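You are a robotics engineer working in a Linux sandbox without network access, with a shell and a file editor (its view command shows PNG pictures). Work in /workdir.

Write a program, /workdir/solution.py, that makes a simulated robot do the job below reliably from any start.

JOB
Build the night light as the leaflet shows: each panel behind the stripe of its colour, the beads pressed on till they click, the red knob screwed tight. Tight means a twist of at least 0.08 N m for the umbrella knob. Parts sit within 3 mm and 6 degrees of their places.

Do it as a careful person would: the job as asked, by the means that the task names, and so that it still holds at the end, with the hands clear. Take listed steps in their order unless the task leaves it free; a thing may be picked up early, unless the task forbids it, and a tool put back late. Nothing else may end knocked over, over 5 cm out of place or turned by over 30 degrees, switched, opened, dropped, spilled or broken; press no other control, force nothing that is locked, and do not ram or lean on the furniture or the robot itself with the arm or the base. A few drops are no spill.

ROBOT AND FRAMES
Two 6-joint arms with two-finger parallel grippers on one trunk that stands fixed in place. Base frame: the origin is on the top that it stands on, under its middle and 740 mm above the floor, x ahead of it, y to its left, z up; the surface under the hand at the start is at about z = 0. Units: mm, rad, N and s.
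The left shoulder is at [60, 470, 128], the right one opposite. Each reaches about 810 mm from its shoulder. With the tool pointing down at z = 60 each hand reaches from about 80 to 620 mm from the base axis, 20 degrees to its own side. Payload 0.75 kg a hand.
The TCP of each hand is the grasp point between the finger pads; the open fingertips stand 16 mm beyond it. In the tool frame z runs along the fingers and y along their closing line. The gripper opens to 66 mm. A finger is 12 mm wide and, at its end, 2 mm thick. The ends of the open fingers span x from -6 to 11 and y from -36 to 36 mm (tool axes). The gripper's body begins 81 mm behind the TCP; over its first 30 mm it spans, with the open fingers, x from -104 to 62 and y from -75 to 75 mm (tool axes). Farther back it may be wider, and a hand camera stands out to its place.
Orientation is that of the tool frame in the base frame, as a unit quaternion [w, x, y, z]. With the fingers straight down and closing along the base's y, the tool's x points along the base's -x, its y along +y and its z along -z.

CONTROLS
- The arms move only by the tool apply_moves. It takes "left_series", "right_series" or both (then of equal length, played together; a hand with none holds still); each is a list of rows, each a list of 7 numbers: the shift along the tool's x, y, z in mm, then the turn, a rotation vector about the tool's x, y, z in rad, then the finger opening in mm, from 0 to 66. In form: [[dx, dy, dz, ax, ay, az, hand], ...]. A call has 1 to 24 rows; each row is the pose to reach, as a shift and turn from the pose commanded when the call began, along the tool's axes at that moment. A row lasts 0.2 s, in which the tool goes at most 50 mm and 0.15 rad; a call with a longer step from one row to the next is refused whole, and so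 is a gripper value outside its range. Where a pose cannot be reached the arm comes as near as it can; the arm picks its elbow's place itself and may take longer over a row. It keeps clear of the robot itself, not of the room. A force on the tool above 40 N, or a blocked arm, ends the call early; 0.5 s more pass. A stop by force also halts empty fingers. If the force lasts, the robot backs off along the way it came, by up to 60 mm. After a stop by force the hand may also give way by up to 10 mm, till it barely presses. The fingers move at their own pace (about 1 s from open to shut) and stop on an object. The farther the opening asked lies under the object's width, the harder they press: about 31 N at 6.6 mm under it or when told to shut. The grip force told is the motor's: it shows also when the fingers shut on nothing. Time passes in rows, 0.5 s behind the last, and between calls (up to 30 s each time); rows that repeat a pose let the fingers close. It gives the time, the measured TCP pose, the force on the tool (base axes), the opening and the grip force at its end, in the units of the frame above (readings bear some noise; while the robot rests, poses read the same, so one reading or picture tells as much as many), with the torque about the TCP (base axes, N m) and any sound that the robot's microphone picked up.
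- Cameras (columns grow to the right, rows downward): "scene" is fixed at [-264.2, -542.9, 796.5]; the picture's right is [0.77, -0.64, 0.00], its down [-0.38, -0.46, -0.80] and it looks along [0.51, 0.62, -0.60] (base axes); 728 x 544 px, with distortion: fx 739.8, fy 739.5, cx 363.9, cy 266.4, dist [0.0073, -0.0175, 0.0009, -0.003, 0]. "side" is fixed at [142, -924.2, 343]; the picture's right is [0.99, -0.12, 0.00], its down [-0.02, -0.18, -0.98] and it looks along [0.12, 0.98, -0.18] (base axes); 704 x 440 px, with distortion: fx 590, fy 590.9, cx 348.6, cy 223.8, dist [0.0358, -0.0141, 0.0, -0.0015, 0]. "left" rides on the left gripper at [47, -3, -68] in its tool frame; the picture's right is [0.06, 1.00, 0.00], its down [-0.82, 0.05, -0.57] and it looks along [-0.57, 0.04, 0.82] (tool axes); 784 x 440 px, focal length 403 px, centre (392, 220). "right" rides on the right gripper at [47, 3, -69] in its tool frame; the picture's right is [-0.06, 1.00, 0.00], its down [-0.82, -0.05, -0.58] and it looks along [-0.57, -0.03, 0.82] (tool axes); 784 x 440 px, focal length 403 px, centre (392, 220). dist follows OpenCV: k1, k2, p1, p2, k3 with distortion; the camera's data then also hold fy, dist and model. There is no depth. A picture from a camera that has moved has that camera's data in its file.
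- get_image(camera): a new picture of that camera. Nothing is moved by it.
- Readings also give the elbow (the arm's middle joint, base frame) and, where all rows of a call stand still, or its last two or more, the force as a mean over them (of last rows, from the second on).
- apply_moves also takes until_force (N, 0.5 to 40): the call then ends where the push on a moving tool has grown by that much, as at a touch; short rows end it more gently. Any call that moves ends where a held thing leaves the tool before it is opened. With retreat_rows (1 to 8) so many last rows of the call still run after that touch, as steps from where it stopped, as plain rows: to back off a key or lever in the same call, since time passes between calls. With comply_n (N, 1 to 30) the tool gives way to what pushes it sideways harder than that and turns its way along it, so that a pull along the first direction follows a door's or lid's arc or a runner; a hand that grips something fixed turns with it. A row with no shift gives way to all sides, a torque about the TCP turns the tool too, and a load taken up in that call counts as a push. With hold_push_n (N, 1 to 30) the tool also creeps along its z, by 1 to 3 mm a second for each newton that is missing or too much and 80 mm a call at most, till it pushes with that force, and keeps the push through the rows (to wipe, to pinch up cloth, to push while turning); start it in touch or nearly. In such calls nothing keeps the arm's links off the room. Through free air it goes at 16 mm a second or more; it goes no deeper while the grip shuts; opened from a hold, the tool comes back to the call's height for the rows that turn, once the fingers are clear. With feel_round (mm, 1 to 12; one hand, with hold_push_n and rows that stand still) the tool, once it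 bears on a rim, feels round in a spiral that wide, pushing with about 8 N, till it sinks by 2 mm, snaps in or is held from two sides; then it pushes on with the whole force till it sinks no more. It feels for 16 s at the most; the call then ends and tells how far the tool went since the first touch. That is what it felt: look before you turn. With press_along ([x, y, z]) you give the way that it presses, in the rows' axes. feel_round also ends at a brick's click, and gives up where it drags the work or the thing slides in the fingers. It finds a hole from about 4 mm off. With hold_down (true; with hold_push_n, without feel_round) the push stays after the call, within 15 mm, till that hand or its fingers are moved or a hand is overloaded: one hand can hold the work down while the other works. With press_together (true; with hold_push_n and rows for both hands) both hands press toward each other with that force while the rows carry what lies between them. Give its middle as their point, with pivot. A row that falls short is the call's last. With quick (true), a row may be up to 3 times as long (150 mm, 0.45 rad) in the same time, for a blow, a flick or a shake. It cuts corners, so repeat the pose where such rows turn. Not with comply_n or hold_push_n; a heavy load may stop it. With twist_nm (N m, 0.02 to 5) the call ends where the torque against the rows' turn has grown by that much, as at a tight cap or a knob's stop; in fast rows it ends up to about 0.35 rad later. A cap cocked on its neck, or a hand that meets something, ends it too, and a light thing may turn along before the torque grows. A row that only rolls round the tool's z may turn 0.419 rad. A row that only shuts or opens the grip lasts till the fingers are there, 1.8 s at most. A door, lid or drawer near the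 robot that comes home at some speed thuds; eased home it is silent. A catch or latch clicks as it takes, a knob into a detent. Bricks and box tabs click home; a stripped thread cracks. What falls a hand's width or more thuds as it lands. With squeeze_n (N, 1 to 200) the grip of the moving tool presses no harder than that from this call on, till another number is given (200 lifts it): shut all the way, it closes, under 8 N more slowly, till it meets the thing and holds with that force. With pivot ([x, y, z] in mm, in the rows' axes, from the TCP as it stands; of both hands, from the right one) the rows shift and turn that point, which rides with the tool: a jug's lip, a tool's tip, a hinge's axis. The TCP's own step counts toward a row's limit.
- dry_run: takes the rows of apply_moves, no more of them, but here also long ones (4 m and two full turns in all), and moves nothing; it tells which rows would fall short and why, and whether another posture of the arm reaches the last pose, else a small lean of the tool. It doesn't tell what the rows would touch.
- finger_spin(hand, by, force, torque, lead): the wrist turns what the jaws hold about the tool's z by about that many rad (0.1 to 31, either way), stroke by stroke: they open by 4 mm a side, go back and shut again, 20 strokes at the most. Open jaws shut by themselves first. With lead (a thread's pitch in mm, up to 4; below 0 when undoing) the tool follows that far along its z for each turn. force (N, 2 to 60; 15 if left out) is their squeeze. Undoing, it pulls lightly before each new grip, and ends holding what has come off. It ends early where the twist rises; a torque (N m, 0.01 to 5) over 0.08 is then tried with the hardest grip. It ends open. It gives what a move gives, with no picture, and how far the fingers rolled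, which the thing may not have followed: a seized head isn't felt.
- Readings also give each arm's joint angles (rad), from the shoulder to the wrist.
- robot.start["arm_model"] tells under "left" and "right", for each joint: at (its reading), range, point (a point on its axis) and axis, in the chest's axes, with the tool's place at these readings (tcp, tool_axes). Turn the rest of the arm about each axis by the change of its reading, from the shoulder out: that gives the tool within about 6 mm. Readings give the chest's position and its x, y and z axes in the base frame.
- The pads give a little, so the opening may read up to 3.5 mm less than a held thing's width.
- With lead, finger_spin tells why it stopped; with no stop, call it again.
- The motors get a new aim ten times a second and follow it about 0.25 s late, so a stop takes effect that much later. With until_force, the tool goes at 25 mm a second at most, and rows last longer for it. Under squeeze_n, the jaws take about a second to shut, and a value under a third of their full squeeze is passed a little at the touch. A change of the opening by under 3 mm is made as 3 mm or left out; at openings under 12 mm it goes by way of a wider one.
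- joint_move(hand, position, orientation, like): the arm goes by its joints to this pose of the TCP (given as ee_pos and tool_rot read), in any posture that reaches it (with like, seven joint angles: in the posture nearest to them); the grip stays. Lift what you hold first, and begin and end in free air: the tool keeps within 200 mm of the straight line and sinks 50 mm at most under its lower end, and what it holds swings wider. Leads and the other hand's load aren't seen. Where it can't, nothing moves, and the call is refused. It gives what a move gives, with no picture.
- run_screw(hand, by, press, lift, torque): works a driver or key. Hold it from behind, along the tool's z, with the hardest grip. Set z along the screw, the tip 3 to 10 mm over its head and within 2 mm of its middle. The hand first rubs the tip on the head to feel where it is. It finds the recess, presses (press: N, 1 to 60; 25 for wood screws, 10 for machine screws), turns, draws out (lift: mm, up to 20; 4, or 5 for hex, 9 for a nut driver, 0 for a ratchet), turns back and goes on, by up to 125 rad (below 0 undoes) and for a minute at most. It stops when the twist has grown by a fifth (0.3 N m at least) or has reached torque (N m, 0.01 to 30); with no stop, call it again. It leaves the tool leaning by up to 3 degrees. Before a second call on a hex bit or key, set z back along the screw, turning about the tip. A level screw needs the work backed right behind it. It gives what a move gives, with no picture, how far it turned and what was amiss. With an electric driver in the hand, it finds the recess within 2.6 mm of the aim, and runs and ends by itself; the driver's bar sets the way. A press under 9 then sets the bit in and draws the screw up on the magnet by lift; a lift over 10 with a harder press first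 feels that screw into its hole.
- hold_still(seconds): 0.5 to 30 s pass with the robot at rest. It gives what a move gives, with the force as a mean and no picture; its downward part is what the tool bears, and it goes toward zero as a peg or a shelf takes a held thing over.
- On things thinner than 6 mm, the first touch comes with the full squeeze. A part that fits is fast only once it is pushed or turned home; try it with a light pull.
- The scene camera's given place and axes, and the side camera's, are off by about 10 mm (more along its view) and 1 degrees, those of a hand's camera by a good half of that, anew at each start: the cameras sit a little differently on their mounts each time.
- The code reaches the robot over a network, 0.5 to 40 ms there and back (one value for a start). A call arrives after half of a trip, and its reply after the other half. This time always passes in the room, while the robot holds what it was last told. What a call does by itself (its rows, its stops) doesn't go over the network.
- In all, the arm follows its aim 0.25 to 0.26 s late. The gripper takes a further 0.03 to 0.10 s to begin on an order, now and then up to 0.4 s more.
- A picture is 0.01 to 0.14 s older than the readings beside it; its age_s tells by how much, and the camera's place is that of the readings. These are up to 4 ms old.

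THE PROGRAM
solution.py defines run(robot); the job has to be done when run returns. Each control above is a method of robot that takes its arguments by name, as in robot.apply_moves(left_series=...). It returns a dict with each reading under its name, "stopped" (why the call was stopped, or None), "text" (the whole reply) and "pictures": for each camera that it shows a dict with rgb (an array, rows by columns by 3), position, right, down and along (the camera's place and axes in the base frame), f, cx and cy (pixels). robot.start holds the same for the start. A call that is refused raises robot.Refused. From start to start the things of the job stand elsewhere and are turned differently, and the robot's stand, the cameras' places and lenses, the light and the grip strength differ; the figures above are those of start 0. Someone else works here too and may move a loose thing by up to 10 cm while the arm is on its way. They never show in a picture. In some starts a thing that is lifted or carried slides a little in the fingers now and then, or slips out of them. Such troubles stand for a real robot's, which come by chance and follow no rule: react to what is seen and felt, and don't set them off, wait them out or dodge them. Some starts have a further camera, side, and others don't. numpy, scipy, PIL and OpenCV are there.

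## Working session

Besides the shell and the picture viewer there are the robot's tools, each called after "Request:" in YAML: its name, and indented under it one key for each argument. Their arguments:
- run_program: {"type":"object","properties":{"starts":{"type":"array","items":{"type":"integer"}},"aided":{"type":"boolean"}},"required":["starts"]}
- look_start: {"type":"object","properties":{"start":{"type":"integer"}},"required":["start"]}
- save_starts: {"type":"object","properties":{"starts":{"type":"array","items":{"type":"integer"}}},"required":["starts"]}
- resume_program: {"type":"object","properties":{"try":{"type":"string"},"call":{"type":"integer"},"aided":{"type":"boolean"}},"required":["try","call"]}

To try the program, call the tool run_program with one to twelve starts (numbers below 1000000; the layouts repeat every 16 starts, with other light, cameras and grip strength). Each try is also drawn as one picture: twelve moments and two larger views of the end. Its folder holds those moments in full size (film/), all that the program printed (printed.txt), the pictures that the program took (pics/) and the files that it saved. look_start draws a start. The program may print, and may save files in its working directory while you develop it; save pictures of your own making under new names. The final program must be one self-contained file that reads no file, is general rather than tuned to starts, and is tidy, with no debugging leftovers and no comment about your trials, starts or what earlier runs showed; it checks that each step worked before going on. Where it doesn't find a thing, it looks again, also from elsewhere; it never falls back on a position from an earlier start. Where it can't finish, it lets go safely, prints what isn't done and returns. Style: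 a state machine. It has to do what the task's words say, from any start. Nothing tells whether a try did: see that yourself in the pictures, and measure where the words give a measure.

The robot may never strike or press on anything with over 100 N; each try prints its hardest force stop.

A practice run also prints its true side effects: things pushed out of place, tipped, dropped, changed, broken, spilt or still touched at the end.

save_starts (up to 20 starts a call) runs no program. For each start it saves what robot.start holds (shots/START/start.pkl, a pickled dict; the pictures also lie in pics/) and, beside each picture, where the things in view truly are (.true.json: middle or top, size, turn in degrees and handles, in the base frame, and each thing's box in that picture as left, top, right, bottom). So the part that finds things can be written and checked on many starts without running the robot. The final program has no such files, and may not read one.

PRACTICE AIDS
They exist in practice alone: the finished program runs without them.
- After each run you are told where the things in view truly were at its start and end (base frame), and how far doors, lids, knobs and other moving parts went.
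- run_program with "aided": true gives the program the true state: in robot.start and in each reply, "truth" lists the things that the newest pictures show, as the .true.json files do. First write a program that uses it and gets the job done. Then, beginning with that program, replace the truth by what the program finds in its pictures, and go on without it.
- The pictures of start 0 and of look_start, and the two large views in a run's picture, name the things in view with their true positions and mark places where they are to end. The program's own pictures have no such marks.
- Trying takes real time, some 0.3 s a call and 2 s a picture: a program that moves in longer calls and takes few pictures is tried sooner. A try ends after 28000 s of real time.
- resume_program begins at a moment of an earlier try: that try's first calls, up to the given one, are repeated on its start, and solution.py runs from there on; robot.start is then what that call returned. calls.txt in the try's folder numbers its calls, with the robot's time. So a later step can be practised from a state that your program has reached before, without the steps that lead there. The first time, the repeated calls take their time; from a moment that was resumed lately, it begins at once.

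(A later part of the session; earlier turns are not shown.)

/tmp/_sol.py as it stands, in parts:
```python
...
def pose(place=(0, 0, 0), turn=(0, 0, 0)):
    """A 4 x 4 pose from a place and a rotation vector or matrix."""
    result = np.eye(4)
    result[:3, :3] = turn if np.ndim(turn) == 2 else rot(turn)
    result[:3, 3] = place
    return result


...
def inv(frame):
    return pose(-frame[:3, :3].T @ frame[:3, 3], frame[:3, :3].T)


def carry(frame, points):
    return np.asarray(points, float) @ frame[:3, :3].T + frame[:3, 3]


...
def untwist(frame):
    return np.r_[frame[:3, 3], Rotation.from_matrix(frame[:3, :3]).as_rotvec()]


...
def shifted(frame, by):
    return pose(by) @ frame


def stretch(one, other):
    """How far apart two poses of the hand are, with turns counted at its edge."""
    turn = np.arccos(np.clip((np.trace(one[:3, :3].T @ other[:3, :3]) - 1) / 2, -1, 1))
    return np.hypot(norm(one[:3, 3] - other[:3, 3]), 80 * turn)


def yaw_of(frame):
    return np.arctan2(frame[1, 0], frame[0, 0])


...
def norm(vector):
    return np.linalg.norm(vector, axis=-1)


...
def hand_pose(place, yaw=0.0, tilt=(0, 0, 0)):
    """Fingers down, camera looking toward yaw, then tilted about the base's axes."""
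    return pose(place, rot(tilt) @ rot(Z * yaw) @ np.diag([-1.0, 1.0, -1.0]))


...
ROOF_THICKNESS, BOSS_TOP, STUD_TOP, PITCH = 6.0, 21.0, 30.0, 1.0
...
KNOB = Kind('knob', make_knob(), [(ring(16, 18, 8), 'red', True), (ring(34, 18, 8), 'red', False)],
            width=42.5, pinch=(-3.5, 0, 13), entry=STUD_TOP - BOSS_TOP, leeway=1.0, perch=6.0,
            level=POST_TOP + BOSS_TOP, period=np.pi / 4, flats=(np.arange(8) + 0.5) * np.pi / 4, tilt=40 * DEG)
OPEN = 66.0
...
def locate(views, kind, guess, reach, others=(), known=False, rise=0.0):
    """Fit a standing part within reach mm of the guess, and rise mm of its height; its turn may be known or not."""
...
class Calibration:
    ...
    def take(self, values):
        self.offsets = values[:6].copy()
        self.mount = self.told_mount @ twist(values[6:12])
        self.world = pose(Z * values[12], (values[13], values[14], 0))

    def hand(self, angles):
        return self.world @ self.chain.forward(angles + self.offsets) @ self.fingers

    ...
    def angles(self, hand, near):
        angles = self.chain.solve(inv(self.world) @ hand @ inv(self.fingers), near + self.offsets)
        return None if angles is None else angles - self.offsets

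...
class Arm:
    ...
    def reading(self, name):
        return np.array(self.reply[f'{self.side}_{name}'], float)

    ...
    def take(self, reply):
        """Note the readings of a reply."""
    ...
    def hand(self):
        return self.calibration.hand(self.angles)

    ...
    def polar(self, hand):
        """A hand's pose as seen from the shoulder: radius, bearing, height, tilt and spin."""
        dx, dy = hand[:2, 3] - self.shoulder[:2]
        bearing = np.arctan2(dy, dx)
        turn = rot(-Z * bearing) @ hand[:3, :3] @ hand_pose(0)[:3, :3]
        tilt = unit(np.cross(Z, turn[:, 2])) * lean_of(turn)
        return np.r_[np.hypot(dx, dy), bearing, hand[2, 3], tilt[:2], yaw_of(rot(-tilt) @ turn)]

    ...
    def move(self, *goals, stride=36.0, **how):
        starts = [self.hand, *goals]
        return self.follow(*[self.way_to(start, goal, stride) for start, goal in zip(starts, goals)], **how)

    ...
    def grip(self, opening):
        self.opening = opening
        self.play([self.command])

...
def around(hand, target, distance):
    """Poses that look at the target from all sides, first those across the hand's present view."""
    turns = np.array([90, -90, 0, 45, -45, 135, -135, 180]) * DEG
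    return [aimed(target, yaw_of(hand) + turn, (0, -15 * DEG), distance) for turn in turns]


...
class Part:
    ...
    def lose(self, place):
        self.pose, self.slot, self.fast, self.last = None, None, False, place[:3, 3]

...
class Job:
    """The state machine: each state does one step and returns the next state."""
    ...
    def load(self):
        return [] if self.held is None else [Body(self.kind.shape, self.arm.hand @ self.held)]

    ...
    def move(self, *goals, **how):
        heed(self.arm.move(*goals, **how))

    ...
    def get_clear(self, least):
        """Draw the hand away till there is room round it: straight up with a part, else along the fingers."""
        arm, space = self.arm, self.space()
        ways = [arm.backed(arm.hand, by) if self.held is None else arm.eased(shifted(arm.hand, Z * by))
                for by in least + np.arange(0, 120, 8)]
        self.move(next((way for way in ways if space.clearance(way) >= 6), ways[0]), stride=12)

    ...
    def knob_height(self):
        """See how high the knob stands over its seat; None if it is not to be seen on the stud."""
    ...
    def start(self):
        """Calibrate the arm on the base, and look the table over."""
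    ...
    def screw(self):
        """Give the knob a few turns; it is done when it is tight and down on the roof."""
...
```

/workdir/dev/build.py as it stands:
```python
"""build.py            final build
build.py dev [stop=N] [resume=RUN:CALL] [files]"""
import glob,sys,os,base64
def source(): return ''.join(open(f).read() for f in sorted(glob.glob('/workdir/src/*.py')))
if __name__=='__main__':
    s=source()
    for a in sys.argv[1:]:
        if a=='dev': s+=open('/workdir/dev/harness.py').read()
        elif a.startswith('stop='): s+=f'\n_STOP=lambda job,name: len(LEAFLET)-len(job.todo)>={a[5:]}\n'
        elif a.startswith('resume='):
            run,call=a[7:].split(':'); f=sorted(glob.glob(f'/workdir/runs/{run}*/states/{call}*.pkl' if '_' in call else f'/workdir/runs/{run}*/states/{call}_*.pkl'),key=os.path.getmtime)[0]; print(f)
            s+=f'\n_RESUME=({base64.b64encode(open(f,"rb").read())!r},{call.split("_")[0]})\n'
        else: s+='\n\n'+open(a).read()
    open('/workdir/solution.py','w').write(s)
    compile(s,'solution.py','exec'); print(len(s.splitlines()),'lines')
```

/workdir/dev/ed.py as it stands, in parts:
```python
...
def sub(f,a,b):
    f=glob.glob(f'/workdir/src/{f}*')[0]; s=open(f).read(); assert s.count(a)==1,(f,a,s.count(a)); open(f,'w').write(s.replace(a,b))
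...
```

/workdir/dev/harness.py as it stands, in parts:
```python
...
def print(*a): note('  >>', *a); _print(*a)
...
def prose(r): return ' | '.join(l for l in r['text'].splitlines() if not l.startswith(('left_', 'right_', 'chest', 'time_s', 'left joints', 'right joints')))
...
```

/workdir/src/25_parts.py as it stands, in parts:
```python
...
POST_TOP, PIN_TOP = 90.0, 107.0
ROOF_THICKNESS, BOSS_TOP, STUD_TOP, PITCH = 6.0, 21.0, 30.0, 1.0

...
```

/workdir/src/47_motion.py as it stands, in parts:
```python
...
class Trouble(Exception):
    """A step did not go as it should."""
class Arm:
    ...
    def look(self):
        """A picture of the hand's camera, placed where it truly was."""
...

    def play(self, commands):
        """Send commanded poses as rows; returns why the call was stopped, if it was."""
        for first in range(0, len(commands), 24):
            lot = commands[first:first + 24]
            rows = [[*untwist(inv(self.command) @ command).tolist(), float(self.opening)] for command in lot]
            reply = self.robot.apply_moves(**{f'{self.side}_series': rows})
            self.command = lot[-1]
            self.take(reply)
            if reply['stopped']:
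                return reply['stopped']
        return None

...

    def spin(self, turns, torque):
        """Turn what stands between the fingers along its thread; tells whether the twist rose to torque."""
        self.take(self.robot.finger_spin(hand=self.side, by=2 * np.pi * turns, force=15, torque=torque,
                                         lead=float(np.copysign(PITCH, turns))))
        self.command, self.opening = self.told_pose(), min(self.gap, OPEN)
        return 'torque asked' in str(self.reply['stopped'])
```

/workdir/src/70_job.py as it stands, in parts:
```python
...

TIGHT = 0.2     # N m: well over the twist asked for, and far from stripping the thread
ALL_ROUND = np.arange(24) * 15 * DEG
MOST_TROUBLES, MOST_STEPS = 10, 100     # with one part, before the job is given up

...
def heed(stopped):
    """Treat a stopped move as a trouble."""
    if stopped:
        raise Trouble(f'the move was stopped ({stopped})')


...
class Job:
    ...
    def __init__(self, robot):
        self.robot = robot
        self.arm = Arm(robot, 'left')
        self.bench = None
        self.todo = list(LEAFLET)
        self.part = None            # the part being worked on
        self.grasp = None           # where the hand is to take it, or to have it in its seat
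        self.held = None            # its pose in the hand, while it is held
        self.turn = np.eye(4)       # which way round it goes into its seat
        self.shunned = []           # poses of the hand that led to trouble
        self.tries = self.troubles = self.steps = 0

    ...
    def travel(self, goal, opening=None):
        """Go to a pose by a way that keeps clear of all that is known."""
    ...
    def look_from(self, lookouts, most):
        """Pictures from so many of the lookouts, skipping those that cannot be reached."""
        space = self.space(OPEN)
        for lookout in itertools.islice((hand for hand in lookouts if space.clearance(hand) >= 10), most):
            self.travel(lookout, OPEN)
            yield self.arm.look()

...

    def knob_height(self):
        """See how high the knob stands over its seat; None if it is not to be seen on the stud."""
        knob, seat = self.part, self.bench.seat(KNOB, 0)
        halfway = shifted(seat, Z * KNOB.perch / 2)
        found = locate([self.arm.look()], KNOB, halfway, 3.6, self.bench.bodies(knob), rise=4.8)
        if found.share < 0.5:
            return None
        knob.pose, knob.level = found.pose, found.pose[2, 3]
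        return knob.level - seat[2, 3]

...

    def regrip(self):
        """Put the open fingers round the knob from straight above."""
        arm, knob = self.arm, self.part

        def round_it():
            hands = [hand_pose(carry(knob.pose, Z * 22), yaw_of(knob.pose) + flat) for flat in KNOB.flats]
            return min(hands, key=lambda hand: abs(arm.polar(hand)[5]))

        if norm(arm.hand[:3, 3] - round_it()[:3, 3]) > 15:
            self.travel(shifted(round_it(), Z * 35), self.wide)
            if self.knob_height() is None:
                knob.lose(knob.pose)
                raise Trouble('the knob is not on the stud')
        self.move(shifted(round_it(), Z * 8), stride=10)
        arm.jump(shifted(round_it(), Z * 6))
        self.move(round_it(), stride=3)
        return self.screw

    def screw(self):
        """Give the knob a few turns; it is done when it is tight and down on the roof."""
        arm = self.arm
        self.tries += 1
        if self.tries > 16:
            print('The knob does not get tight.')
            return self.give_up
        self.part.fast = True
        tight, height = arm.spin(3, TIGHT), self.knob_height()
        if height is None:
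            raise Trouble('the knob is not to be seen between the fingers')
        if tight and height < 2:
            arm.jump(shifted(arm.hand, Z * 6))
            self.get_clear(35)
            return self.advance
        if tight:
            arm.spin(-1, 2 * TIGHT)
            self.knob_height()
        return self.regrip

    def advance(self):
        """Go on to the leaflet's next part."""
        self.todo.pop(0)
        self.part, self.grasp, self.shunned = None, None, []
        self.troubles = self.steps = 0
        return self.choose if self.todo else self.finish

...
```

```bash
cd /workdir && ls runs/034_start110/states | sort -n | grep -E "screw|regrip" | tr '\n' ' '; python3 -c "
import pickle;s=pickle.load(open('shots/0/start.pkl','rb'));print(s['arm_model']['left']['range'])" 2>&1 | tail -1
cat > dev/k5.py <<'EOF'
def _roll(arm, by, **how):
    count = int(np.ceil(abs(by) / (0.195 if how else 0.4)))
    lot = [arm.command @ pose(turn=Z * by * (k + 1) / count) for k in range(count)]
    rows = [[*untwist(inv(arm.command) @ c).tolist(), float(arm.opening)] for c in lot]
    reply = arm.robot.apply_moves(left_series=rows, **how); arm.command = lot[-1]; arm.take(reply)
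    return reply['stopped']
def _probe(self):
    arm, knob = self.arm, self.part
    hits = 0
    for k in range(13):
        h0, a0 = arm.hand[:3, 3], arm.angles[5]
        arm.grip(0); g = arm.gap; f0 = arm.reading('contact_force')
        st = _roll(arm, min(arm.angles[5] + 2.3, 4.6), twist_nm=0.17)
        line = f'{k} t{arm.reply["time_s"]:.0f} gap {g} {arm.gap} j6 {a0:.2f}>{arm.angles[5]:.2f} d {arm.hand[:3,3]-h0} F {f0} {arm.reading("contact_force")} M {arm.reading("moment")[2]} {st and prose(arm.reply)}'
        arm.grip(OPEN)
        _roll(arm, arm.angles[5] - 2.0)
        height = self.knob_height()
        print(line, 'height', height and round(height, 2), 'off', (knob.pose[:3, 3] + 22 * Z - arm.hand[:3, 3]))
        hits += bool(st)
        if hits == 2 or height is None: break
        hands = [hand_pose(carry(knob.pose, Z * 22), yaw_of(knob.pose) + flat) for flat in KNOB.flats]
        goal = min(hands, key=lambda hand: abs(arm.polar(hand)[5] - 2.0) + 9 * (stretch(hand, arm.hand) > 60))
        self.move(shifted(goal, Z * 4), goal, stride=3)
    self.get_clear(35)
    return None
Job.screw = _probe
Job.screw.__name__ = 'screw'
EOF
python3 dev/build.py dev resume=034_start110:$(ls runs/034_start110/states | sort -n | grep screw | head -1 | sed 's/.pkl//') dev/k5.py
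```

```text
522_screw.pkl 524_regrip.pkl 527_screw.pkl 529_regrip.pkl 533_screw.pkl [[-3.05433, 3.05433], [-1.81514, 1.22173], [0.0, 0.0], [0.03491, 3.10669], [-3.05433, 3.05433], [-1.8326, 2.19911], [-3.05433, 3.05433]]
/workdir/runs/034_start110/states/522_screw.pkl
2106 lines
```

Request:
resume_program:
  try: "runs/034_start110"
  call: 522

```text
start 110: the program ran to its end; ended at 670 s after 72 calls; force stops 0; side effects: none; picture: runs/040_start110/film.png
truly, at the start (base frame, mm): battery light middle [164.0, 52.0, 21.0], turned 84.0 degrees; corner post middle [222.0, 315.0, 64.0], turned -90.0 degrees; corner post middle [274.0, 315.0, 64.0], turned -90.0 degrees; corner post middle [326.0, 315.0, 64.0], turned -90.0 degrees; corner post middle [378.0, 315.0, 64.0], turned -90.0 degrees; side panel middle [321.0, 410.0, 48.0], turned -90.0 degrees; side panel middle [237.0, 410.0, 48.0], turned -90.0 degrees; side panel middle [363.0, 410.0, 48.0], turned -90.0 degrees; side panel middle [279.0, 410.0, 48.0], turned -90.0 degrees; roof plate middle [337.0, -57.0, 15.0], turned -115.0 degrees; cap bead middle [133.0, 271.0, 9.0], turned -143.0 degrees; cap bead middle [178.0, 335.0, 9.0], turned -163.0 degrees; cap bead middle [189.0, 254.0, 9.0], turned -42.0 degrees; cap bead middle [263.0, 66.0, 9.0], turned -108.0 degrees; umbrella knob middle [101.0, 82.0, 18.0], turned 8.0 degrees; paint case middle [310.0, -445.0, 26.0], turned -90.0 degrees
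truly, at the end (base frame, mm): battery light middle [300.0, 186.0, 26.0], turned 111.0 degrees; corner post middle [343.0, 226.0, 66.0], turned -91.0 degrees; corner post middle [259.0, 228.0, 66.0], turned -91.0 degrees; corner post middle [257.0, 144.0, 66.0], turned -90.0 degrees; corner post middle [341.0, 142.0, 66.0], turned -90.0 degrees; side panel middle [342.0, 185.0, 63.0], turned -91.0 degrees; side panel middle [301.0, 227.0, 63.0], turned -1.0 degrees; side panel middle [300.0, 143.0, 63.0], turned -1.0 degrees; side panel middle [258.0, 186.0, 63.0], turned -91.0 degrees; roof plate middle [301.0, 185.0, 123.0], turned -91.0 degrees; cap bead middle [343.0, 226.0, 123.0], turned -113.0 degrees; cap bead middle [257.0, 144.0, 123.0], turned -179.0 degrees; cap bead middle [341.0, 142.0, 123.0], turned -30.0 degrees; cap bead middle [259.0, 228.0, 123.0], turned -94.0 degrees; umbrella knob middle [301.0, 185.0, 147.0], turned 75.0 degrees; night light base middle [300.0, 185.0, 9.0], turned -91.0 degrees
0 t538 gap 41.0 41.0 j6 -0.56>-2.30 d [ 0.35  0.43 -0.42] F [ 0.4 -1.2  7.3] [-1.4 -0.5  5.8] M 0.04 None height 5.8 off [-0.23 -1.02  2.16]
1 t550 gap 41.0 41.0 j6 1.64>-2.29 d [-0.49  0.35 -1.78] F [0.1 0.2 3.6] [ 0.2 -0.2  2.3] M -0.02 None height 5.22 off [ 0.6  -0.33  2.55]
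2 t563 gap 40.9 40.9 j6 1.64>-2.30 d [ 1.25 -0.05 -2.74] F [-0.2 -1.2  3.9] [ 0.3 -0.7  4.5] M 0.02 None height 4.88 off [ 0.27 -0.76  2.17]
3 t576 gap 41.0 41.0 j6 1.64>-2.29 d [-0.36 -0.15 -1.09] F [ 1.1 -1.5  2.1] [ 0.2 -0.9  1.9] M 0.06 None height 4.29 off [ 0.52 -0.52  1.84]
4 t588 gap 41.0 41.0 j6 1.64>-2.29 d [-0.56  0.15 -2.02] F [ 1.8 -1.9  5.4] [0.7 0.  2.2] M 0.02 None height 3.32 off [ 0.67 -0.34  1.97]
5 t600 gap 41.0 41.0 j6 1.65>-2.29 d [ 0.06  0.15 -1.87] F [ 1.5 -1.3  4.8] [ 1.7 -1.8  1.6] M 0.03 None height 2.81 off [ 0.95 -0.19  1.76]
6 t613 gap 41.0 41.0 j6 1.64>-2.30 d [-0.06 -0.05 -1.49] F [ 2.7 -1.6  5.4] [-1.2  1.3  2.3] M 0.02 None height 2.07 off [ 0.82 -0.5   2.42]
7 t625 gap 41.0 41.0 j6 1.64>-2.29 d [ 0.46  0.25 -1.59] F [-0.2  0.4  4.9] [-0.3 -0.2  2.6] M 0.0 None height 1.5 off [ 0.91 -0.29  1.49]
8 t638 gap 41.0 41.0 j6 1.64>-2.29 d [ 0.15  0.75 -1.71] F [ 1.2 -1.2  3.4] [ 0.5 -0.3  1.1] M 0.01 None height 1.01 off [ 0.18 -0.15  1.51]
9 t650 gap 41.0 41.0 j6 1.64>-2.30 d [ 0.05  0.15 -1.81] F [ 3.  -2.7  6.1] [-2.3  2.3  0.2] M 0.01 None height 0.09 off [ 1.22 -0.47  1.83]
10 t660 gap 41.0 41.1 j6 1.64>0.96 d [ 0.77  0.33 -1.37] F [ 1.8 -1.3  5.3] [ 1.1 -2.1  0.3] M 0.03 stopped in row 5 (left hand): the torque grew by the amount asked; the commanded pose is now the measured one height -0.03 off [ 0.33 -0.85  1.17]
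11 t667 gap 40.5 40.8 j6 1.77>1.71 d [-0.91 -1.22 -0.87] F [-0.4  0.5  3.6] [-0.9 -0.2  2.2] M -0.08 stopped in row 3 (left hand): the torque grew by the amount asked; the commanded pose is now the measured one height 0.08 off [ 1.93  2.09 -5.01]
left 1 calls 594 sim 670.0 real 326
```

```bash
cd /workdir/dev && cat ed.py && python3 - <<'EOF'
from ed import *
import re
sub('47','''    def play(self, commands):
''','''    def play(self, commands, **stop):
''')
sub('47',"""reply = self.robot.apply_moves(**{f'{self.side}_series': rows})""","""reply = self.robot.apply_moves(**{f'{self.side}_series': rows}, **stop)""")
p='/workdir/src/47_motion.py'; s=open(p).read(); i=s.index('    def spin(self')
s=s[:i]+'''    def roll(self, by, **stop):
        """Turn the hand about its axis by the wrist alone, within its range; slowly if a stop is asked for."""
        low, high = self.chain.limits[:, 5]
        by = np.clip(by, self.angles[5] - high + 0.2, self.angles[5] - low - 0.2)
        count = 24 if stop else int(abs(by) / 0.4) + 1
        return self.play([self.command @ pose(turn=Z * by * (k + 1) / count) for k in range(count)], **stop)
'''
open(p,'w').write(s)
sub('25','ROOF_THICKNESS, BOSS_TOP, STUD_TOP, PITCH = 6.0, 21.0, 30.0, 1.0','ROOF_THICKNESS, BOSS_TOP, STUD_TOP = 6.0, 21.0, 30.0')
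sub('70','''TIGHT = 0.2     # N m: well over the twist asked for, and far from stripping the thread
''','''TIGHT = 0.2             # N m: well over the twist asked for, and far from stripping the thread
STROKE = 1.5 * np.pi    # how far the wrist turns the knob at one go
''')
sub('70','''        self.shunned = []           # poses''','''        self.stroke = STROKE        # the knob's next stroke; below 0 to back it off
        self.shunned = []           # poses''')
sub('70','''    def knob_height(self):''','''    def knob_height(self, view):''')
sub('70','''found = locate([self.arm.look()], KNOB, halfway''','''found = locate([view], KNOB, halfway''')
p='/workdir/src/70_job.py'; s=open(p).read(); i=s.index('    def regrip(self'); j=s.index('    def advance(self')
s=s[:i]+'''    def regrip(self):
        """Put the open fingers round the knob from straight above, with the wrist wound back for a stroke."""
        arm, knob = self.arm, self.part

        def round_it(height=0):
            hands = [hand_pose(carry(knob.pose, Z * (22 + height)), yaw_of(knob.pose) + flat) for flat in KNOB.flats]
            return min(hands, key=lambda hand: abs(arm.polar(hand)[5] - self.stroke / 2))

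        if norm(arm.hand[:3, 3] - round_it()[:3, 3]) < 15:
            heed(arm.roll(arm.polar(arm.hand)[5] - arm.polar(round_it())[5]))
            if self.knob_height(arm.look()) is None:
                raise Trouble('the knob is not to be seen between the fingers')
        else:
            self.travel(round_it(35), OPEN)
            sides = self.look_from(around(arm.hand, carry(knob.pose, Z * 20), 200), 3)
            if all(self.knob_height(view) is None for view in itertools.chain([arm.look()], sides)):
                knob.lose(knob.pose)
                raise Trouble('the knob is not on the stud')
            self.travel(round_it(35), OPEN)
        self.move(round_it(4), round_it(), stride=4)
        return self.screw

    def screw(self):
        """Give the knob a stroke and let go; it is done when it is down on the roof and will not turn on."""
        arm, stroke, self.stroke = self.arm, self.stroke, STROKE
        self.part.fast = True
        arm.grip(0)
        wrist = arm.angles[5]
        if arm.gap < KNOB.width - 3.6:
            stopped = 'the fingers have missed the knob'
        else:
            stopped = arm.roll(stroke, twist_nm=TIGHT if stroke > 0 else 2 * TIGHT)
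        turned = wrist - arm.angles[5]
        arm.move(arm.hand, opening=OPEN)
        arm.grip(OPEN)
        if stopped and 'torque grew' not in stopped:
            raise Trouble(stopped)
        if not stopped or stroke < 0 or turned > 0.3:
            return self.regrip
        height = self.knob_height(arm.look())
        if height is None:
            raise Trouble('the knob is not to be seen between the fingers')
        if height > 2:
            self.stroke = -STROKE
            raise Trouble('the knob has jammed on its thread')
        self.get_clear(35)
        return self.advance

'''+s[j:]
open(p,'w').write(s)
EOF
cd .. && grep -n "PITCH\|spin(" src/*; cat > dev/k6.py <<'EOF'
Job._defaults = {'stroke': STROKE}
_adv = Job.advance
def _probe(self):
    arm = self.arm
    self.stroke = -STROKE; self.regrip()
    def roll(steps, size, tag):
        out = []
        for _ in range(steps):
            arm.play([arm.command @ pose(turn=Z * size)])
            out.append(float(arm.reading('moment')[2]))
        print(tag, out)
    roll(3, -0.02, 'free undo'); roll(2, 0.03, 'free do')
    arm.grip(0); arm.grip(0)
    roll(10, -0.02, 'held undo')
    arm.grip(OPEN); self.get_clear(35)
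    return None
Job.advance = _probe
Job.advance.__name__ = 'advance'
EOF
python3 dev/build.py dev resume=034_start110:522_screw dev/k6.py
```

```text
import glob
def sub(f,a,b):
    f=glob.glob(f'/workdir/src/{f}*')[0]; s=open(f).read(); assert s.count(a)==1,(f,a,s.count(a)); open(f,'w').write(s.replace(a,b))
def between(f,a,b,new):
    f=glob.glob(f'/workdir/src/{f}*')[0]; s=open(f).read(); i=s.index(a); j=s.index(b,i+1) if b else len(s); open(f,'w').write(s[:i]+new+s[j:])
/workdir/runs/034_start110/states/522_screw.pkl
2109 lines
```

Request:
resume_program:
  try: "runs/034_start110"
  call: 522

```text
start 110: the program ran to its end; ended at 694 s after 95 calls; force stops 0; side effects: none; picture: runs/041_start110/film.png
truly, at the start (base frame, mm): battery light middle [164.0, 52.0, 21.0], turned 84.0 degrees; corner post middle [222.0, 315.0, 64.0], turned -90.0 degrees; corner post middle [274.0, 315.0, 64.0], turned -90.0 degrees; corner post middle [326.0, 315.0, 64.0], turned -90.0 degrees; corner post middle [378.0, 315.0, 64.0], turned -90.0 degrees; side panel middle [321.0, 410.0, 48.0], turned -90.0 degrees; side panel middle [237.0, 410.0, 48.0], turned -90.0 degrees; side panel middle [363.0, 410.0, 48.0], turned -90.0 degrees; side panel middle [279.0, 410.0, 48.0], turned -90.0 degrees; roof plate middle [337.0, -57.0, 15.0], turned -115.0 degrees; cap bead middle [133.0, 271.0, 9.0], turned -143.0 degrees; cap bead middle [178.0, 335.0, 9.0], turned -163.0 degrees; cap bead middle [189.0, 254.0, 9.0], turned -42.0 degrees; cap bead middle [263.0, 66.0, 9.0], turned -108.0 degrees; umbrella knob middle [101.0, 82.0, 18.0], turned 8.0 degrees; paint case middle [310.0, -445.0, 26.0], turned -90.0 degrees
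truly, at the end (base frame, mm): corner post middle [258.0, 227.0, 66.0], turned -90.0 degrees; corner post middle [258.0, 143.0, 66.0], turned -90.0 degrees; corner post middle [342.0, 143.0, 66.0], turned -91.0 degrees; side panel middle [300.0, 143.0, 63.0], turned 0.0 degrees; side panel middle [258.0, 186.0, 63.0], turned -90.0 degrees; roof plate middle [300.0, 185.0, 123.0], turned -90.0 degrees; cap bead middle [258.0, 143.0, 123.0], turned -179.0 degrees; cap bead middle [342.0, 143.0, 123.0], turned -31.0 degrees; cap bead middle [258.0, 227.0, 123.0], turned -94.0 degrees; umbrella knob middle [300.0, 185.0, 147.0], turned 84.0 degrees; night light base middle [300.0, 185.0, 9.0], turned -91.0 degrees; paint case middle [310.0, -445.0, 26.0], turned -90.0 degrees; leaflet middle [619.0, -465.0, 133.0], turned -90.0 degrees; short divider middle [300.0, -293.0, 14.0], turned 0.0 degrees; chunky brush middle [190.0, -445.0, 17.0], turned -90.0 degrees; short divider middle [300.0, -258.0, 14.0], turned 0.0 degrees
free undo [-0.02, -0.01, -0.04]
free do [0.01, -0.04]
held undo [-0.02, -0.11, -0.17, -0.19, -0.15, -0.21, -0.19, -0.18, -0.17, -0.13]
left 1 calls 617 sim 693.6 real 324
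```

```bash
cd /workdir && cp -r src keep/src_042 && python3 dev/build.py dev && wc -l solution.py src/* && cat src/70_job*
```

```text
2087 lines
  2087 solution.py
   107 src/10_geometry.py
   133 src/20_shapes.py
   172 src/25_parts.py
   191 src/30_vision.py
    59 src/35_colour.py
    81 src/37_finder.py
    58 src/40_arm.py
    57 src/45_calibration.py
   213 src/47_motion.py
   125 src/50_planning.py
    72 src/55_setup.py
   170 src/60_bench.py
   547 src/70_job.py
  4072 total


# --------------------------------------------------------------------- job

TIGHT = 0.2             # N m: well over the twist asked for, and far from stripping the thread
STROKE = 1.5 * np.pi    # how far the wrist turns the knob at one go
ALL_ROUND = np.arange(24) * 15 * DEG
MOST_TROUBLES, MOST_STEPS = 10, 100     # with one part, before the job is given up


def leaning(yaw, tilt):
    """The pads' frame with the camera looking toward yaw and the fingers leant by tilt, away from it."""
    return hand_pose(0, yaw, rot(Z * yaw) @ Y * -tilt)


def heed(stopped):
    """Treat a stopped move as a trouble."""
    if stopped:
        raise Trouble(f'the move was stopped ({stopped})')


def back_off(kind):
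    """How far the hand draws back till its fingertips are well above a part."""
    return max(kind.top - kind.pinch[2] + 14, 55 - kind.pinch[2])


class Job:
    """The state machine: each state does one step and returns the next state."""

    def __init__(self, robot):
        self.robot = robot
        self.arm = Arm(robot, 'left')
        self.bench = None
        self.todo = list(LEAFLET)
        self.part = None            # the part being worked on
        self.grasp = None           # where the hand is to take it, or to have it in its seat
        self.held = None            # its pose in the hand, while it is held
        self.turn = np.eye(4)       # which way round it goes into its seat
        self.stroke = STROKE        # the knob's next stroke; below 0 to back it off
        self.shunned = []           # poses of the hand that led to trouble
        self.tries = self.troubles = self.steps = 0

    def step(self, state):
        """Run a state and return the next: recover after a trouble, give up after too many."""
        self.steps += 1
        try:
            after = state()
        except (Trouble, self.robot.Refused, np.linalg.LinAlgError, cv2.error) as trouble:
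            print(f'{self.kind.name if self.todo else "end"}, {state.__name__}: {trouble}')
            self.troubles += 2 if 'force' in str(trouble) else 1
            after = None if state == self.give_up else self.recover
        spent = self.troubles >= MOST_TROUBLES or self.steps >= MOST_STEPS
        return self.give_up if after and spent and after != self.advance else after

    @property
    def kind(self):
        return self.todo[0][0]

    @property
    def load(self):
        return [] if self.held is None else [Body(self.kind.shape, self.arm.hand @ self.held)]

    @property
    def wide(self):
        return min(self.kind.width + 19, OPEN)

    @property
    def gripping(self):
        return self.held is not None and self.arm.gap > self.kind.width - 3.6

    @property
    def held_straight(self):
        return -self.held[2, 2] > np.cos(5 * DEG)

    @property
    def seat(self):
        """Where the part is aimed: at its seat, and after two misses at one side of it after another."""
        aside = rot(Z * self.tries * 120 * DEG) @ X * self.kind.leeway * (self.tries > 1)
        return shifted(self.bench.seat(*self.todo[0]), aside)

    # Getting about.

    def space(self, opening=0):
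        load = None if self.held is None else Body(self.kind.shape, self.held)
        return Space(self.arm, self.bench.bodies(), max(self.arm.gap, opening), load)

    def move(self, *goals, **how):
        heed(self.arm.move(*goals, **how))

    def travel(self, goal, opening=None):
        """Go to a pose by a way that keeps clear of all that is known."""
        way = self.space(opening or 0).route(goal)
        if way is None:
            raise Trouble('there is no free way')
        heed(self.arm.follow(way, opening=opening))
        with contextlib.suppress(self.robot.Refused):
            self.arm.jump(goal)

    def get_clear(self, least):
        """Draw the hand away till there is room round it: straight up with a part, else along the fingers."""
        arm, space = self.arm, self.space()
        ways = [arm.backed(arm.hand, by) if self.held is None else arm.eased(shifted(arm.hand, Z * by))
                for by in least + np.arange(0, 120, 8)]
        self.move(next((way for way in ways if space.clearance(way) >= 6), ways[0]), stride=12)

    def look_from(self, lookouts, most):
        """Pictures from so many of the lookouts, skipping those that cannot be reached."""
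        space = self.space(OPEN)
        for lookout in itertools.islice((hand for hand in lookouts if space.clearance(hand) >= 10), most):
            self.travel(lookout, OPEN)
            yield self.arm.look()

    def best_hand(self, options, part, back, opening, marks=None):
        """Of (pose of the hand, cost, tag) the one that is free, handy and lets the camera see the marks."""
        arm, bodies = self.arm, self.bench.bodies(part)
        space, spin = Space(arm, bodies, opening), arm.polar(arm.hand)[5]
        best = None
        for hand, cost, tag in sorted(options, key=lambda option: option[1]):
            if best and cost >= best[0]:
                break
            if not space.clearance(hand):
                continue
            way = [hand, arm.backed(hand, back / 2), arm.backed(hand, back)]
            clearance = min(10, *map(space.clearance, way))
            if clearance:
                own, elbow = arm.polar(hand)[5], min(arm.posture(stop)[2] for stop in way)
                cost += 10 / clearance - 1 + 0.15 * abs(own - spin) + 0.1 * own ** 2 + 5 * max(0.95 - elbow, 0)
                cost += 1.5 * sum(stretch(hand, other) < 50 for other in self.shunned)
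                cost += 0 if marks is None else 5 * (1 - share_in_sight(way[1], marks, bodies))
                if not best or cost < best[0]:
                    best = cost, hand, tag
        return best

    def plan_grasp(self, part):
        """The best way to take a part as (cost, pose of the hand, part); None if there is none."""
        kind = part.kind
        options = []
        for yaw, tilt in itertools.product(kind.flats if len(kind.flats) else ALL_ROUND, span(kind.tilt, 10 * DEG)):
            pinch = rot(Z * yaw) @ kind.pinch
            cost = 4 * np.tan(abs(tilt)) + (kind is ROOF) * np.cos(2 * yaw) ** 2
            options.append((part.pose @ pose(pinch) @ leaning(yaw, tilt) @ inv(PADS), cost, part))
        marks = carry(part.pose, kind.shape.skin[::9] * [1, 1, 0.8] + 4 * Z)
        return self.best_hand(options, part, back_off(kind), self.wide, marks)

    # The part in the hand.

    def hand_at(self, height):
        """Where the hand has the part that high over its seat."""
        return shifted(self.seat, Z * height) @ self.turn @ inv(self.held)

    def off_seat(self):
        """How far the part in the hand is from its seat."""
        return carry(self.arm.hand, self.held[:3, 3]) - self.seat[:3, 3]

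    def check_load(self, view):
        """See how the part lies in the fingers now."""
        if not self.gripping:
            raise Trouble('the part is not in the fingers')
        bodies = [Body(shape, inv(view.hand) @ frame) for shape, frame in self.bench.bodies()]
        before, self.held = self.held, locate_held(view.seen_from(view.hand), self.kind.shape, self.held, bodies).pose
        if stretch(before, self.held) > 8:
            self.grasp = None
            raise Trouble('the part has shifted in the fingers')

    def sight_seat(self):
        """Look at the part in the fingers and at its seat."""
        view = self.arm.look()
        self.check_load(view)
        self.bench.review(view, *self.todo[0], self.load)

    def lower_to(self, height):
        """Lower the part till it is that high over its seat; tells whether it got there."""
        for push in (0, 7):
            self.arm.move(self.hand_at(height), stride=4, push=push)
            self.part.fast = self.kind is BEAD and 'snap' in self.arm.sounds
            if self.part.fast:
                return True
            self.sight_seat()
            if self.kind is BEAD and self.off_seat()[2] > BEAD.entry - 2.3:
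                return False    # it stands on the pin's top, where a push would only turn it in the fingers
            short = self.off_seat()[2] - max(height, self.kind.perch)
            if short < 1:
                break
        return short < (1.5 if self.kind is KNOB else 2.5) and norm(self.off_seat()[:2]) < 5

    def slide_to(self, height):
        """The same for a panel, which needs no push, and whose posts sway and must not be gone after.

        Near the top it is moved from side to side, so that a post it has pushed aside falls back onto its edge.
        """
        self.arm.move(self.hand_at(height), stride=4)
        self.check_load(self.arm.look())
        off = self.off_seat()
        if off[2] - max(height, 0) > 2.5 or norm(off[:2]) > 5:
            return False
        if POST_TOP - 22 < height < POST_TOP - 8:
            self.move(*[shifted(self.hand_at(height), self.seat[:3, 1] * by) for by in (2.4, -2.4, 0)], stride=1.4)
        return True

    def hand_over(self, slot=None):
        """The part is to stay where the hand has it now."""
        part = self.part
        part.pose, self.held, self.tries = self.arm.hand @ self.held, None, 0
        part.slot, part.level = slot, part.kind.rest if slot is None else PLATE_TOP + part.kind.level + part.kind.perch

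    def let_go(self, slot=None):
        """Ease off, open the fingers and draw them back."""
        self.move(self.arm.hand)
        self.hand_over(slot)
        self.arm.grip(self.wide)
        self.move(self.arm.backed(self.arm.hand, back_off(self.kind)), stride=14)

    def ways_round(self):
        """The turns about its axis that leave the part as good as it was."""
        free = self.kind is KNOB or not self.kind.period
        yaws = ALL_ROUND if free else np.arange(0, 2 * np.pi - 0.01, self.kind.period)
        return [upright((0, 0, 0), yaw) for yaw in yaws]

    def knob_height(self, view):
        """See how high the knob stands over its seat; None if it is not to be seen on the stud."""
        knob, seat = self.part, self.bench.seat(KNOB, 0)
        halfway = shifted(seat, Z * KNOB.perch / 2)
        found = locate([view], KNOB, halfway, 3.6, self.bench.bodies(knob), rise=4.8)
        if found.share < 0.5:
            return None
        knob.pose, knob.level = found.pose, found.pose[2, 3]
        return knob.level - seat[2, 3]

    def tamp(self, bead):
        """Bear down on a bead with the shut fingertips, harder and harder, till it clicks."""
        arm = self.arm

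        def over(yaw):
            return hand_pose(carry(bead.pose, Z * BEAD.top), yaw) @ inv(TIPS)

        options = [(over(yaw), 0, yaw) for yaw in ALL_ROUND]
        best = self.best_hand(options, bead, 25, 0, carry(bead.pose, ring(8, 9, 8)))
        if not best:
            raise Trouble('the bead cannot be reached')
        self.travel(shifted(best[1], Z * 25), 0)
        self.bench.refit([arm.look()], bead)
        hand = over(best[2])
        for _ in range(3):
            self.move(shifted(hand, Z * 8), shifted(hand, Z * 2.5), stride=5)
            if norm(arm.hand[:2, 3] - hand[:2, 3]) < 1.2:
                break
        arm.sounds.clear()
        for push in (4, 14, 19, 24, 29):
            stopped = arm.move(hand, push=push)
            bead.fast = 'snap' in arm.sounds
            if stopped or bead.fast or arm.hand[2, 3] < hand[2, 3] - 4:
                break
        self.move(shifted(hand, Z * 28), stride=8)

    # The states.

    def start(self):
        """Calibrate the arm on the base, and look the table over."""
        park(Arm(self.robot, 'right'))
        plate, views = calibrate(self.arm)
        self.bench = Bench(plate, self.arm.shoulder)
        for lookout in lookouts(self.arm)[1:7][::-1]:
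            self.move(lookout)
            views.append(self.arm.look())
        for kind in (POST, *PANELS, LIGHT, ROOF, KNOB, BEAD):
            self.bench.discover(views, kind)
        return self.choose

    def choose(self):
        """Pick the handiest part of the kind that comes next; first one that sits badly in the seat."""
        parts = [part for part in self.bench.waiting(self.kind) if part.pose is not None]
        if not parts:
            return self.seek
        parts = [part for part in parts if part.level != self.kind.rest] or parts
        plans = [plan for plan in map(self.plan_grasp, parts) if plan]
        if not plans:
            for part in parts:
                part.lose(part.pose)
            raise Trouble('the part cannot be reached')
        _, self.grasp, self.part = min(plans, key=lambda plan: plan[0])
        return self.approach

    def seek(self):
        """Look for the part where it was last, then all over the table."""
        arm, views = self.arm, []
        near = [self.look_from(around(arm.hand, hint * [1, 1, 0], 280), 2) for hint in self.bench.hints(self.kind)]
        far = sorted(lookouts(arm), key=lambda hand: stretch(hand, arm.hand))
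        for view in itertools.chain(*near, self.look_from(far, len(far))):
            views.append(view)
            self.bench.discover(views, self.kind)
            if any(part.pose is not None for part in self.bench.waiting(self.kind)):
                return self.choose
        self.troubles += 3
        raise Trouble('the part is nowhere to be seen')

    def approach(self):
        """Go over the part and see whether it is still there."""
        part, before = self.part, self.part.pose
        self.travel(self.arm.backed(self.grasp, back_off(self.kind)), self.wide)
        view = self.arm.look()
        found = locate([view], self.kind, before, 4, self.bench.bodies(part), known=True)
        if found.share < 0.5:
            part.lose(before)
            self.shunned.append(self.grasp)
            self.bench.discover([view], self.kind, part.last)
            return self.choose
        part.pose = found.pose
        self.bench.follow(view)
        self.grasp = found.pose @ inv(before) @ self.grasp
        if part.pose is None or not Space(self.arm, self.bench.bodies(part), self.wide).clearance(self.grasp):
            return self.choose
        return self.take

    def take(self):
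        """Put the fingers round the part, shut them, lift it and see that it came along."""
        part, arm = self.part, self.arm
        relative = inv(part.pose) @ self.grasp
        self.move(arm.backed(self.grasp, 8), stride=20)
        if self.bench.refit([arm.look()], part) < 0.4:
            part.lose(part.pose)
            raise Trouble('the part is not between the fingers')
        for _ in range(2):
            goal = arm.backed(part.pose @ relative, 1)
            self.move(goal, stride=4)
            if norm(arm.hand[:3, 3] - goal[:3, 3]) < 1.5:
                break
        self.bench.refit([arm.look()], part)
        arm.grip(0)
        view = arm.look()
        held = inv(view.hand) @ part.pose
        self.held = shifted(held, -Y * held[1, 3])
        self.bench.vacate(part)
        arm.sounds.clear()
        self.check_load(view)
        self.get_clear(22)
        self.check_load(arm.look())
        return self.bring

    def bring(self):
        """Choose which way round the part goes in, and carry it over its seat."""
        kind, options, self.tries = self.kind, [], 0
        hover = kind.entry + 14 + (PIN_TOP - POST_TOP) * (kind in PANELS)
        for self.turn in self.ways_round():
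            if self.arm.posture(self.hand_at(hover)) is not None:
                options.append((self.hand_at(kind.perch), 0, self.turn))
        marks = carry(self.seat, ring(kind.radius, 3, 12))
        best = self.best_hand(options, None, back_off(kind), self.wide, marks)
        if not best or (kind is KNOB and not self.held_straight):
            self.troubles += 1
            return self.set_down
        _, self.grasp, self.turn = best
        self.travel(self.hand_at(hover))
        self.sight_seat()
        return self.line_up

    def set_down(self):
        """Stand the part on a free place from which it can be taken afresh."""
        arm, kind, space = self.arm, self.kind, self.space()
        options = []
        for place in self.bench.free_places(kind):
            if again := self.plan_grasp(Part(kind, place)):
                cost = 3 * again[0] + abs(arm.polar(place)[0] - 400) / 50
                stands = [place @ turn for turn in self.ways_round()]
                options += [(shifted(stand, Z * 2) @ inv(self.held), cost, stand) for stand in stands]
        options = [option for option in options if kind.rack or space.margin(option[0]) >= 6]
        best = self.best_hand(options, None, back_off(kind), self.wide)
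        if not best:
            raise Trouble('there is no place to put the part down')
        self.travel(arm.backed(best[1], 25))
        self.check_load(arm.look())
        self.move(shifted(best[2], -Z) @ inv(self.held), stride=4)
        self.let_go()
        return self.choose

    def line_up(self):
        """Bring the part just over its seat."""
        entry = self.kind.entry
        for _ in range(4):
            self.move(self.hand_at(entry + 8), stride=6)
            self.move(self.hand_at(entry + 2.5), stride=3)
            self.sight_seat()
            if norm(self.off_seat()[:2]) < self.kind.leeway:
                break
        return self.insert

    def insert(self):
        """Lower the part by stages; where it sticks, lift it and line it up again."""
        kind = self.kind
        lower_to = self.slide_to if kind in PANELS else self.lower_to
        heights = {max(kind.entry - depth, kind.perch - 1) for depth in (4, 10, 20, 50, 100)}
        for height in sorted(heights, reverse=True):
            if not (self.part.fast or lower_to(height)):
                self.tries += 1
                if self.tries > 4:
                    raise Trouble('the part does not go in')
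                self.move(shifted(self.arm.hand, Z * (kind.entry + 8 - self.off_seat()[2])), stride=8)
                return self.line_up
        if kind is KNOB and self.held_straight:
            self.hand_over(0)
            return self.screw
        self.let_go(self.todo[0][1])
        return self.inspect

    def inspect(self):
        """See that the part stayed in its seat when it was let go; in doubt, look from other sides too."""
        part, kind = self.part, self.kind
        sides = self.look_from(around(self.arm.hand, carry(part.pose, Z * 0.8 * kind.top), 200), 3)
        for view in itertools.chain([self.arm.look()], sides):
            self.bench.review(view, *self.todo[0])
            seat = upright(self.bench.seat(*self.todo[0])[:3, 3] + Z * kind.perch, yaw_of(part.pose))
            found = locate_over(view, kind, seat, self.bench.bodies(part))
            off = found.pose[:3, 3] - seat[:3, 3]
            sits = found.share > 0.5 and norm(off[:2]) < 2.5 and abs(off[2]) < 3 and lean_of(found.pose) < 4 * DEG
            if kind in PANELS and self.bench.splayed(view, part):
                break
            if sits or part.fast:
                part.pose = found.pose if sits and kind is not POST else seat
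                return {BEAD: self.press, KNOB: self.regrip}.get(kind, self.advance)
        if found.share < 0.5:
            part.lose(seat)
            raise Trouble('the part is not in its seat')
        part.pose, part.level, part.slot = found.pose, found.pose[2, 3], None
        raise Trouble('the part does not sit right')

    def press(self):
        """Press a bead that sits on its pin, unless it has clicked already."""
        bead = self.part
        bead.fast = bead.fast or 'snap' in self.arm.sounds
        if not bead.fast and self.tries < 3:
            self.tries += 1
            self.tamp(bead)
            if not bead.fast:
                return self.inspect
        bead.level = PLATE_TOP + BEAD.level
        return self.advance

    def regrip(self):
        """Put the open fingers round the knob from straight above, with the wrist wound back for a stroke."""
        arm, knob = self.arm, self.part

        def round_it(height=0):
            hands = [hand_pose(carry(knob.pose, Z * (22 + height)), yaw_of(knob.pose) + flat) for flat in KNOB.flats]
            return min(hands, key=lambda hand: abs(arm.polar(hand)[5] - self.stroke / 2))

        if norm(arm.hand[:3, 3] - round_it()[:3, 3]) < 15:
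            heed(arm.roll(arm.polar(arm.hand)[5] - arm.polar(round_it())[5]))
            if self.knob_height(arm.look()) is None:
                raise Trouble('the knob is not to be seen between the fingers')
        else:
            self.travel(round_it(35), OPEN)
            sides = self.look_from(around(arm.hand, carry(knob.pose, Z * 20), 200), 3)
            if all(self.knob_height(view) is None for view in itertools.chain([arm.look()], sides)):
                knob.lose(knob.pose)
                raise Trouble('the knob is not on the stud')
            self.travel(round_it(35), OPEN)
        self.move(round_it(4), round_it(), stride=4)
        return self.screw

    def screw(self):
        """Give the knob a stroke and let go; it is done when it is down on the roof and will not turn on."""
        arm, stroke, self.stroke = self.arm, self.stroke, STROKE
        self.part.fast = True
        arm.grip(0)
        wrist = arm.angles[5]
        if arm.gap < KNOB.width - 3.6:
            stopped = 'the fingers have missed the knob'
        else:
            stopped = arm.roll(stroke, twist_nm=TIGHT if stroke > 0 else 2 * TIGHT)
        turned = wrist - arm.angles[5]
        arm.move(arm.hand, opening=OPEN)
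        arm.grip(OPEN)
        if stopped and 'torque grew' not in stopped:
            raise Trouble(stopped)
        if not stopped or stroke < 0 or turned > 0.3:
            return self.regrip
        height = self.knob_height(arm.look())
        if height is None:
            raise Trouble('the knob is not to be seen between the fingers')
        if height > 2:
            self.stroke = -STROKE
            raise Trouble('the knob has jammed on its thread')
        self.get_clear(35)
        return self.advance

    def advance(self):
        """Go on to the leaflet's next part."""
        self.todo.pop(0)
        self.part, self.grasp, self.shunned = None, None, []
        self.troubles = self.steps = 0
        return self.choose if self.todo else self.finish

    def finish(self):
        """Press once more on any bead that did not click, and take the hand away."""
        beads = [self.bench.fitted(BEAD, slot) for slot in range(4)]
        for bead in beads:
            if not bead.fast:
                self.tamp(bead)
        self.travel(lookouts(self.arm)[8], OPEN)
        print('The night light is built.' if all(bead.fast for bead in beads) else 'Not done: a bead did not click.')
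        return None

    def recover(self):
        """Get the hand clear, then go on from what it still holds."""
        arm, part = self.arm, self.part
        if self.bench is None:
            return self.start
        if self.grasp is not None:
            self.shunned.append(self.grasp)
        if self.held is not None:
            arm.grip(0)
            if not self.gripping:
                part.lose(arm.hand)
                self.held = None
        self.get_clear(25)
        if self.held is not None:
            self.check_load(arm.look())
            return self.bring
        if not self.todo:
            return self.finish
        if part and part.slot is not None:
            return self.regrip if part.kind is KNOB and part.fast else self.inspect
        if part and part.pose is not None and part.level == part.kind.rest:
            part.lose(part.pose)
        return self.choose

    def give_up(self):
        """Put down what the hand holds, on a free place or else where it is, and take the hand away."""
        print('Not done:', ', '.join(kind.name for kind, _ in self.todo) or 'a bead may not have clicked')
        if self.held is not None:
            with contextlib.suppress(Trouble, self.robot.Refused):
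                self.set_down()
        if self.held is not None:
            space, hand = self.space(), self.arm.hand
            while space.clearance(shifted(hand, -Z * 3)):
                hand = shifted(hand, -Z * 3)
            self.arm.move(hand, stride=10)
            self.let_go()
        if self.bench is not None:
            self.get_clear(40)
        return None


def run(robot):
    job = Job(robot)
    state = job.start
    while state:
        state = job.step(state)
```

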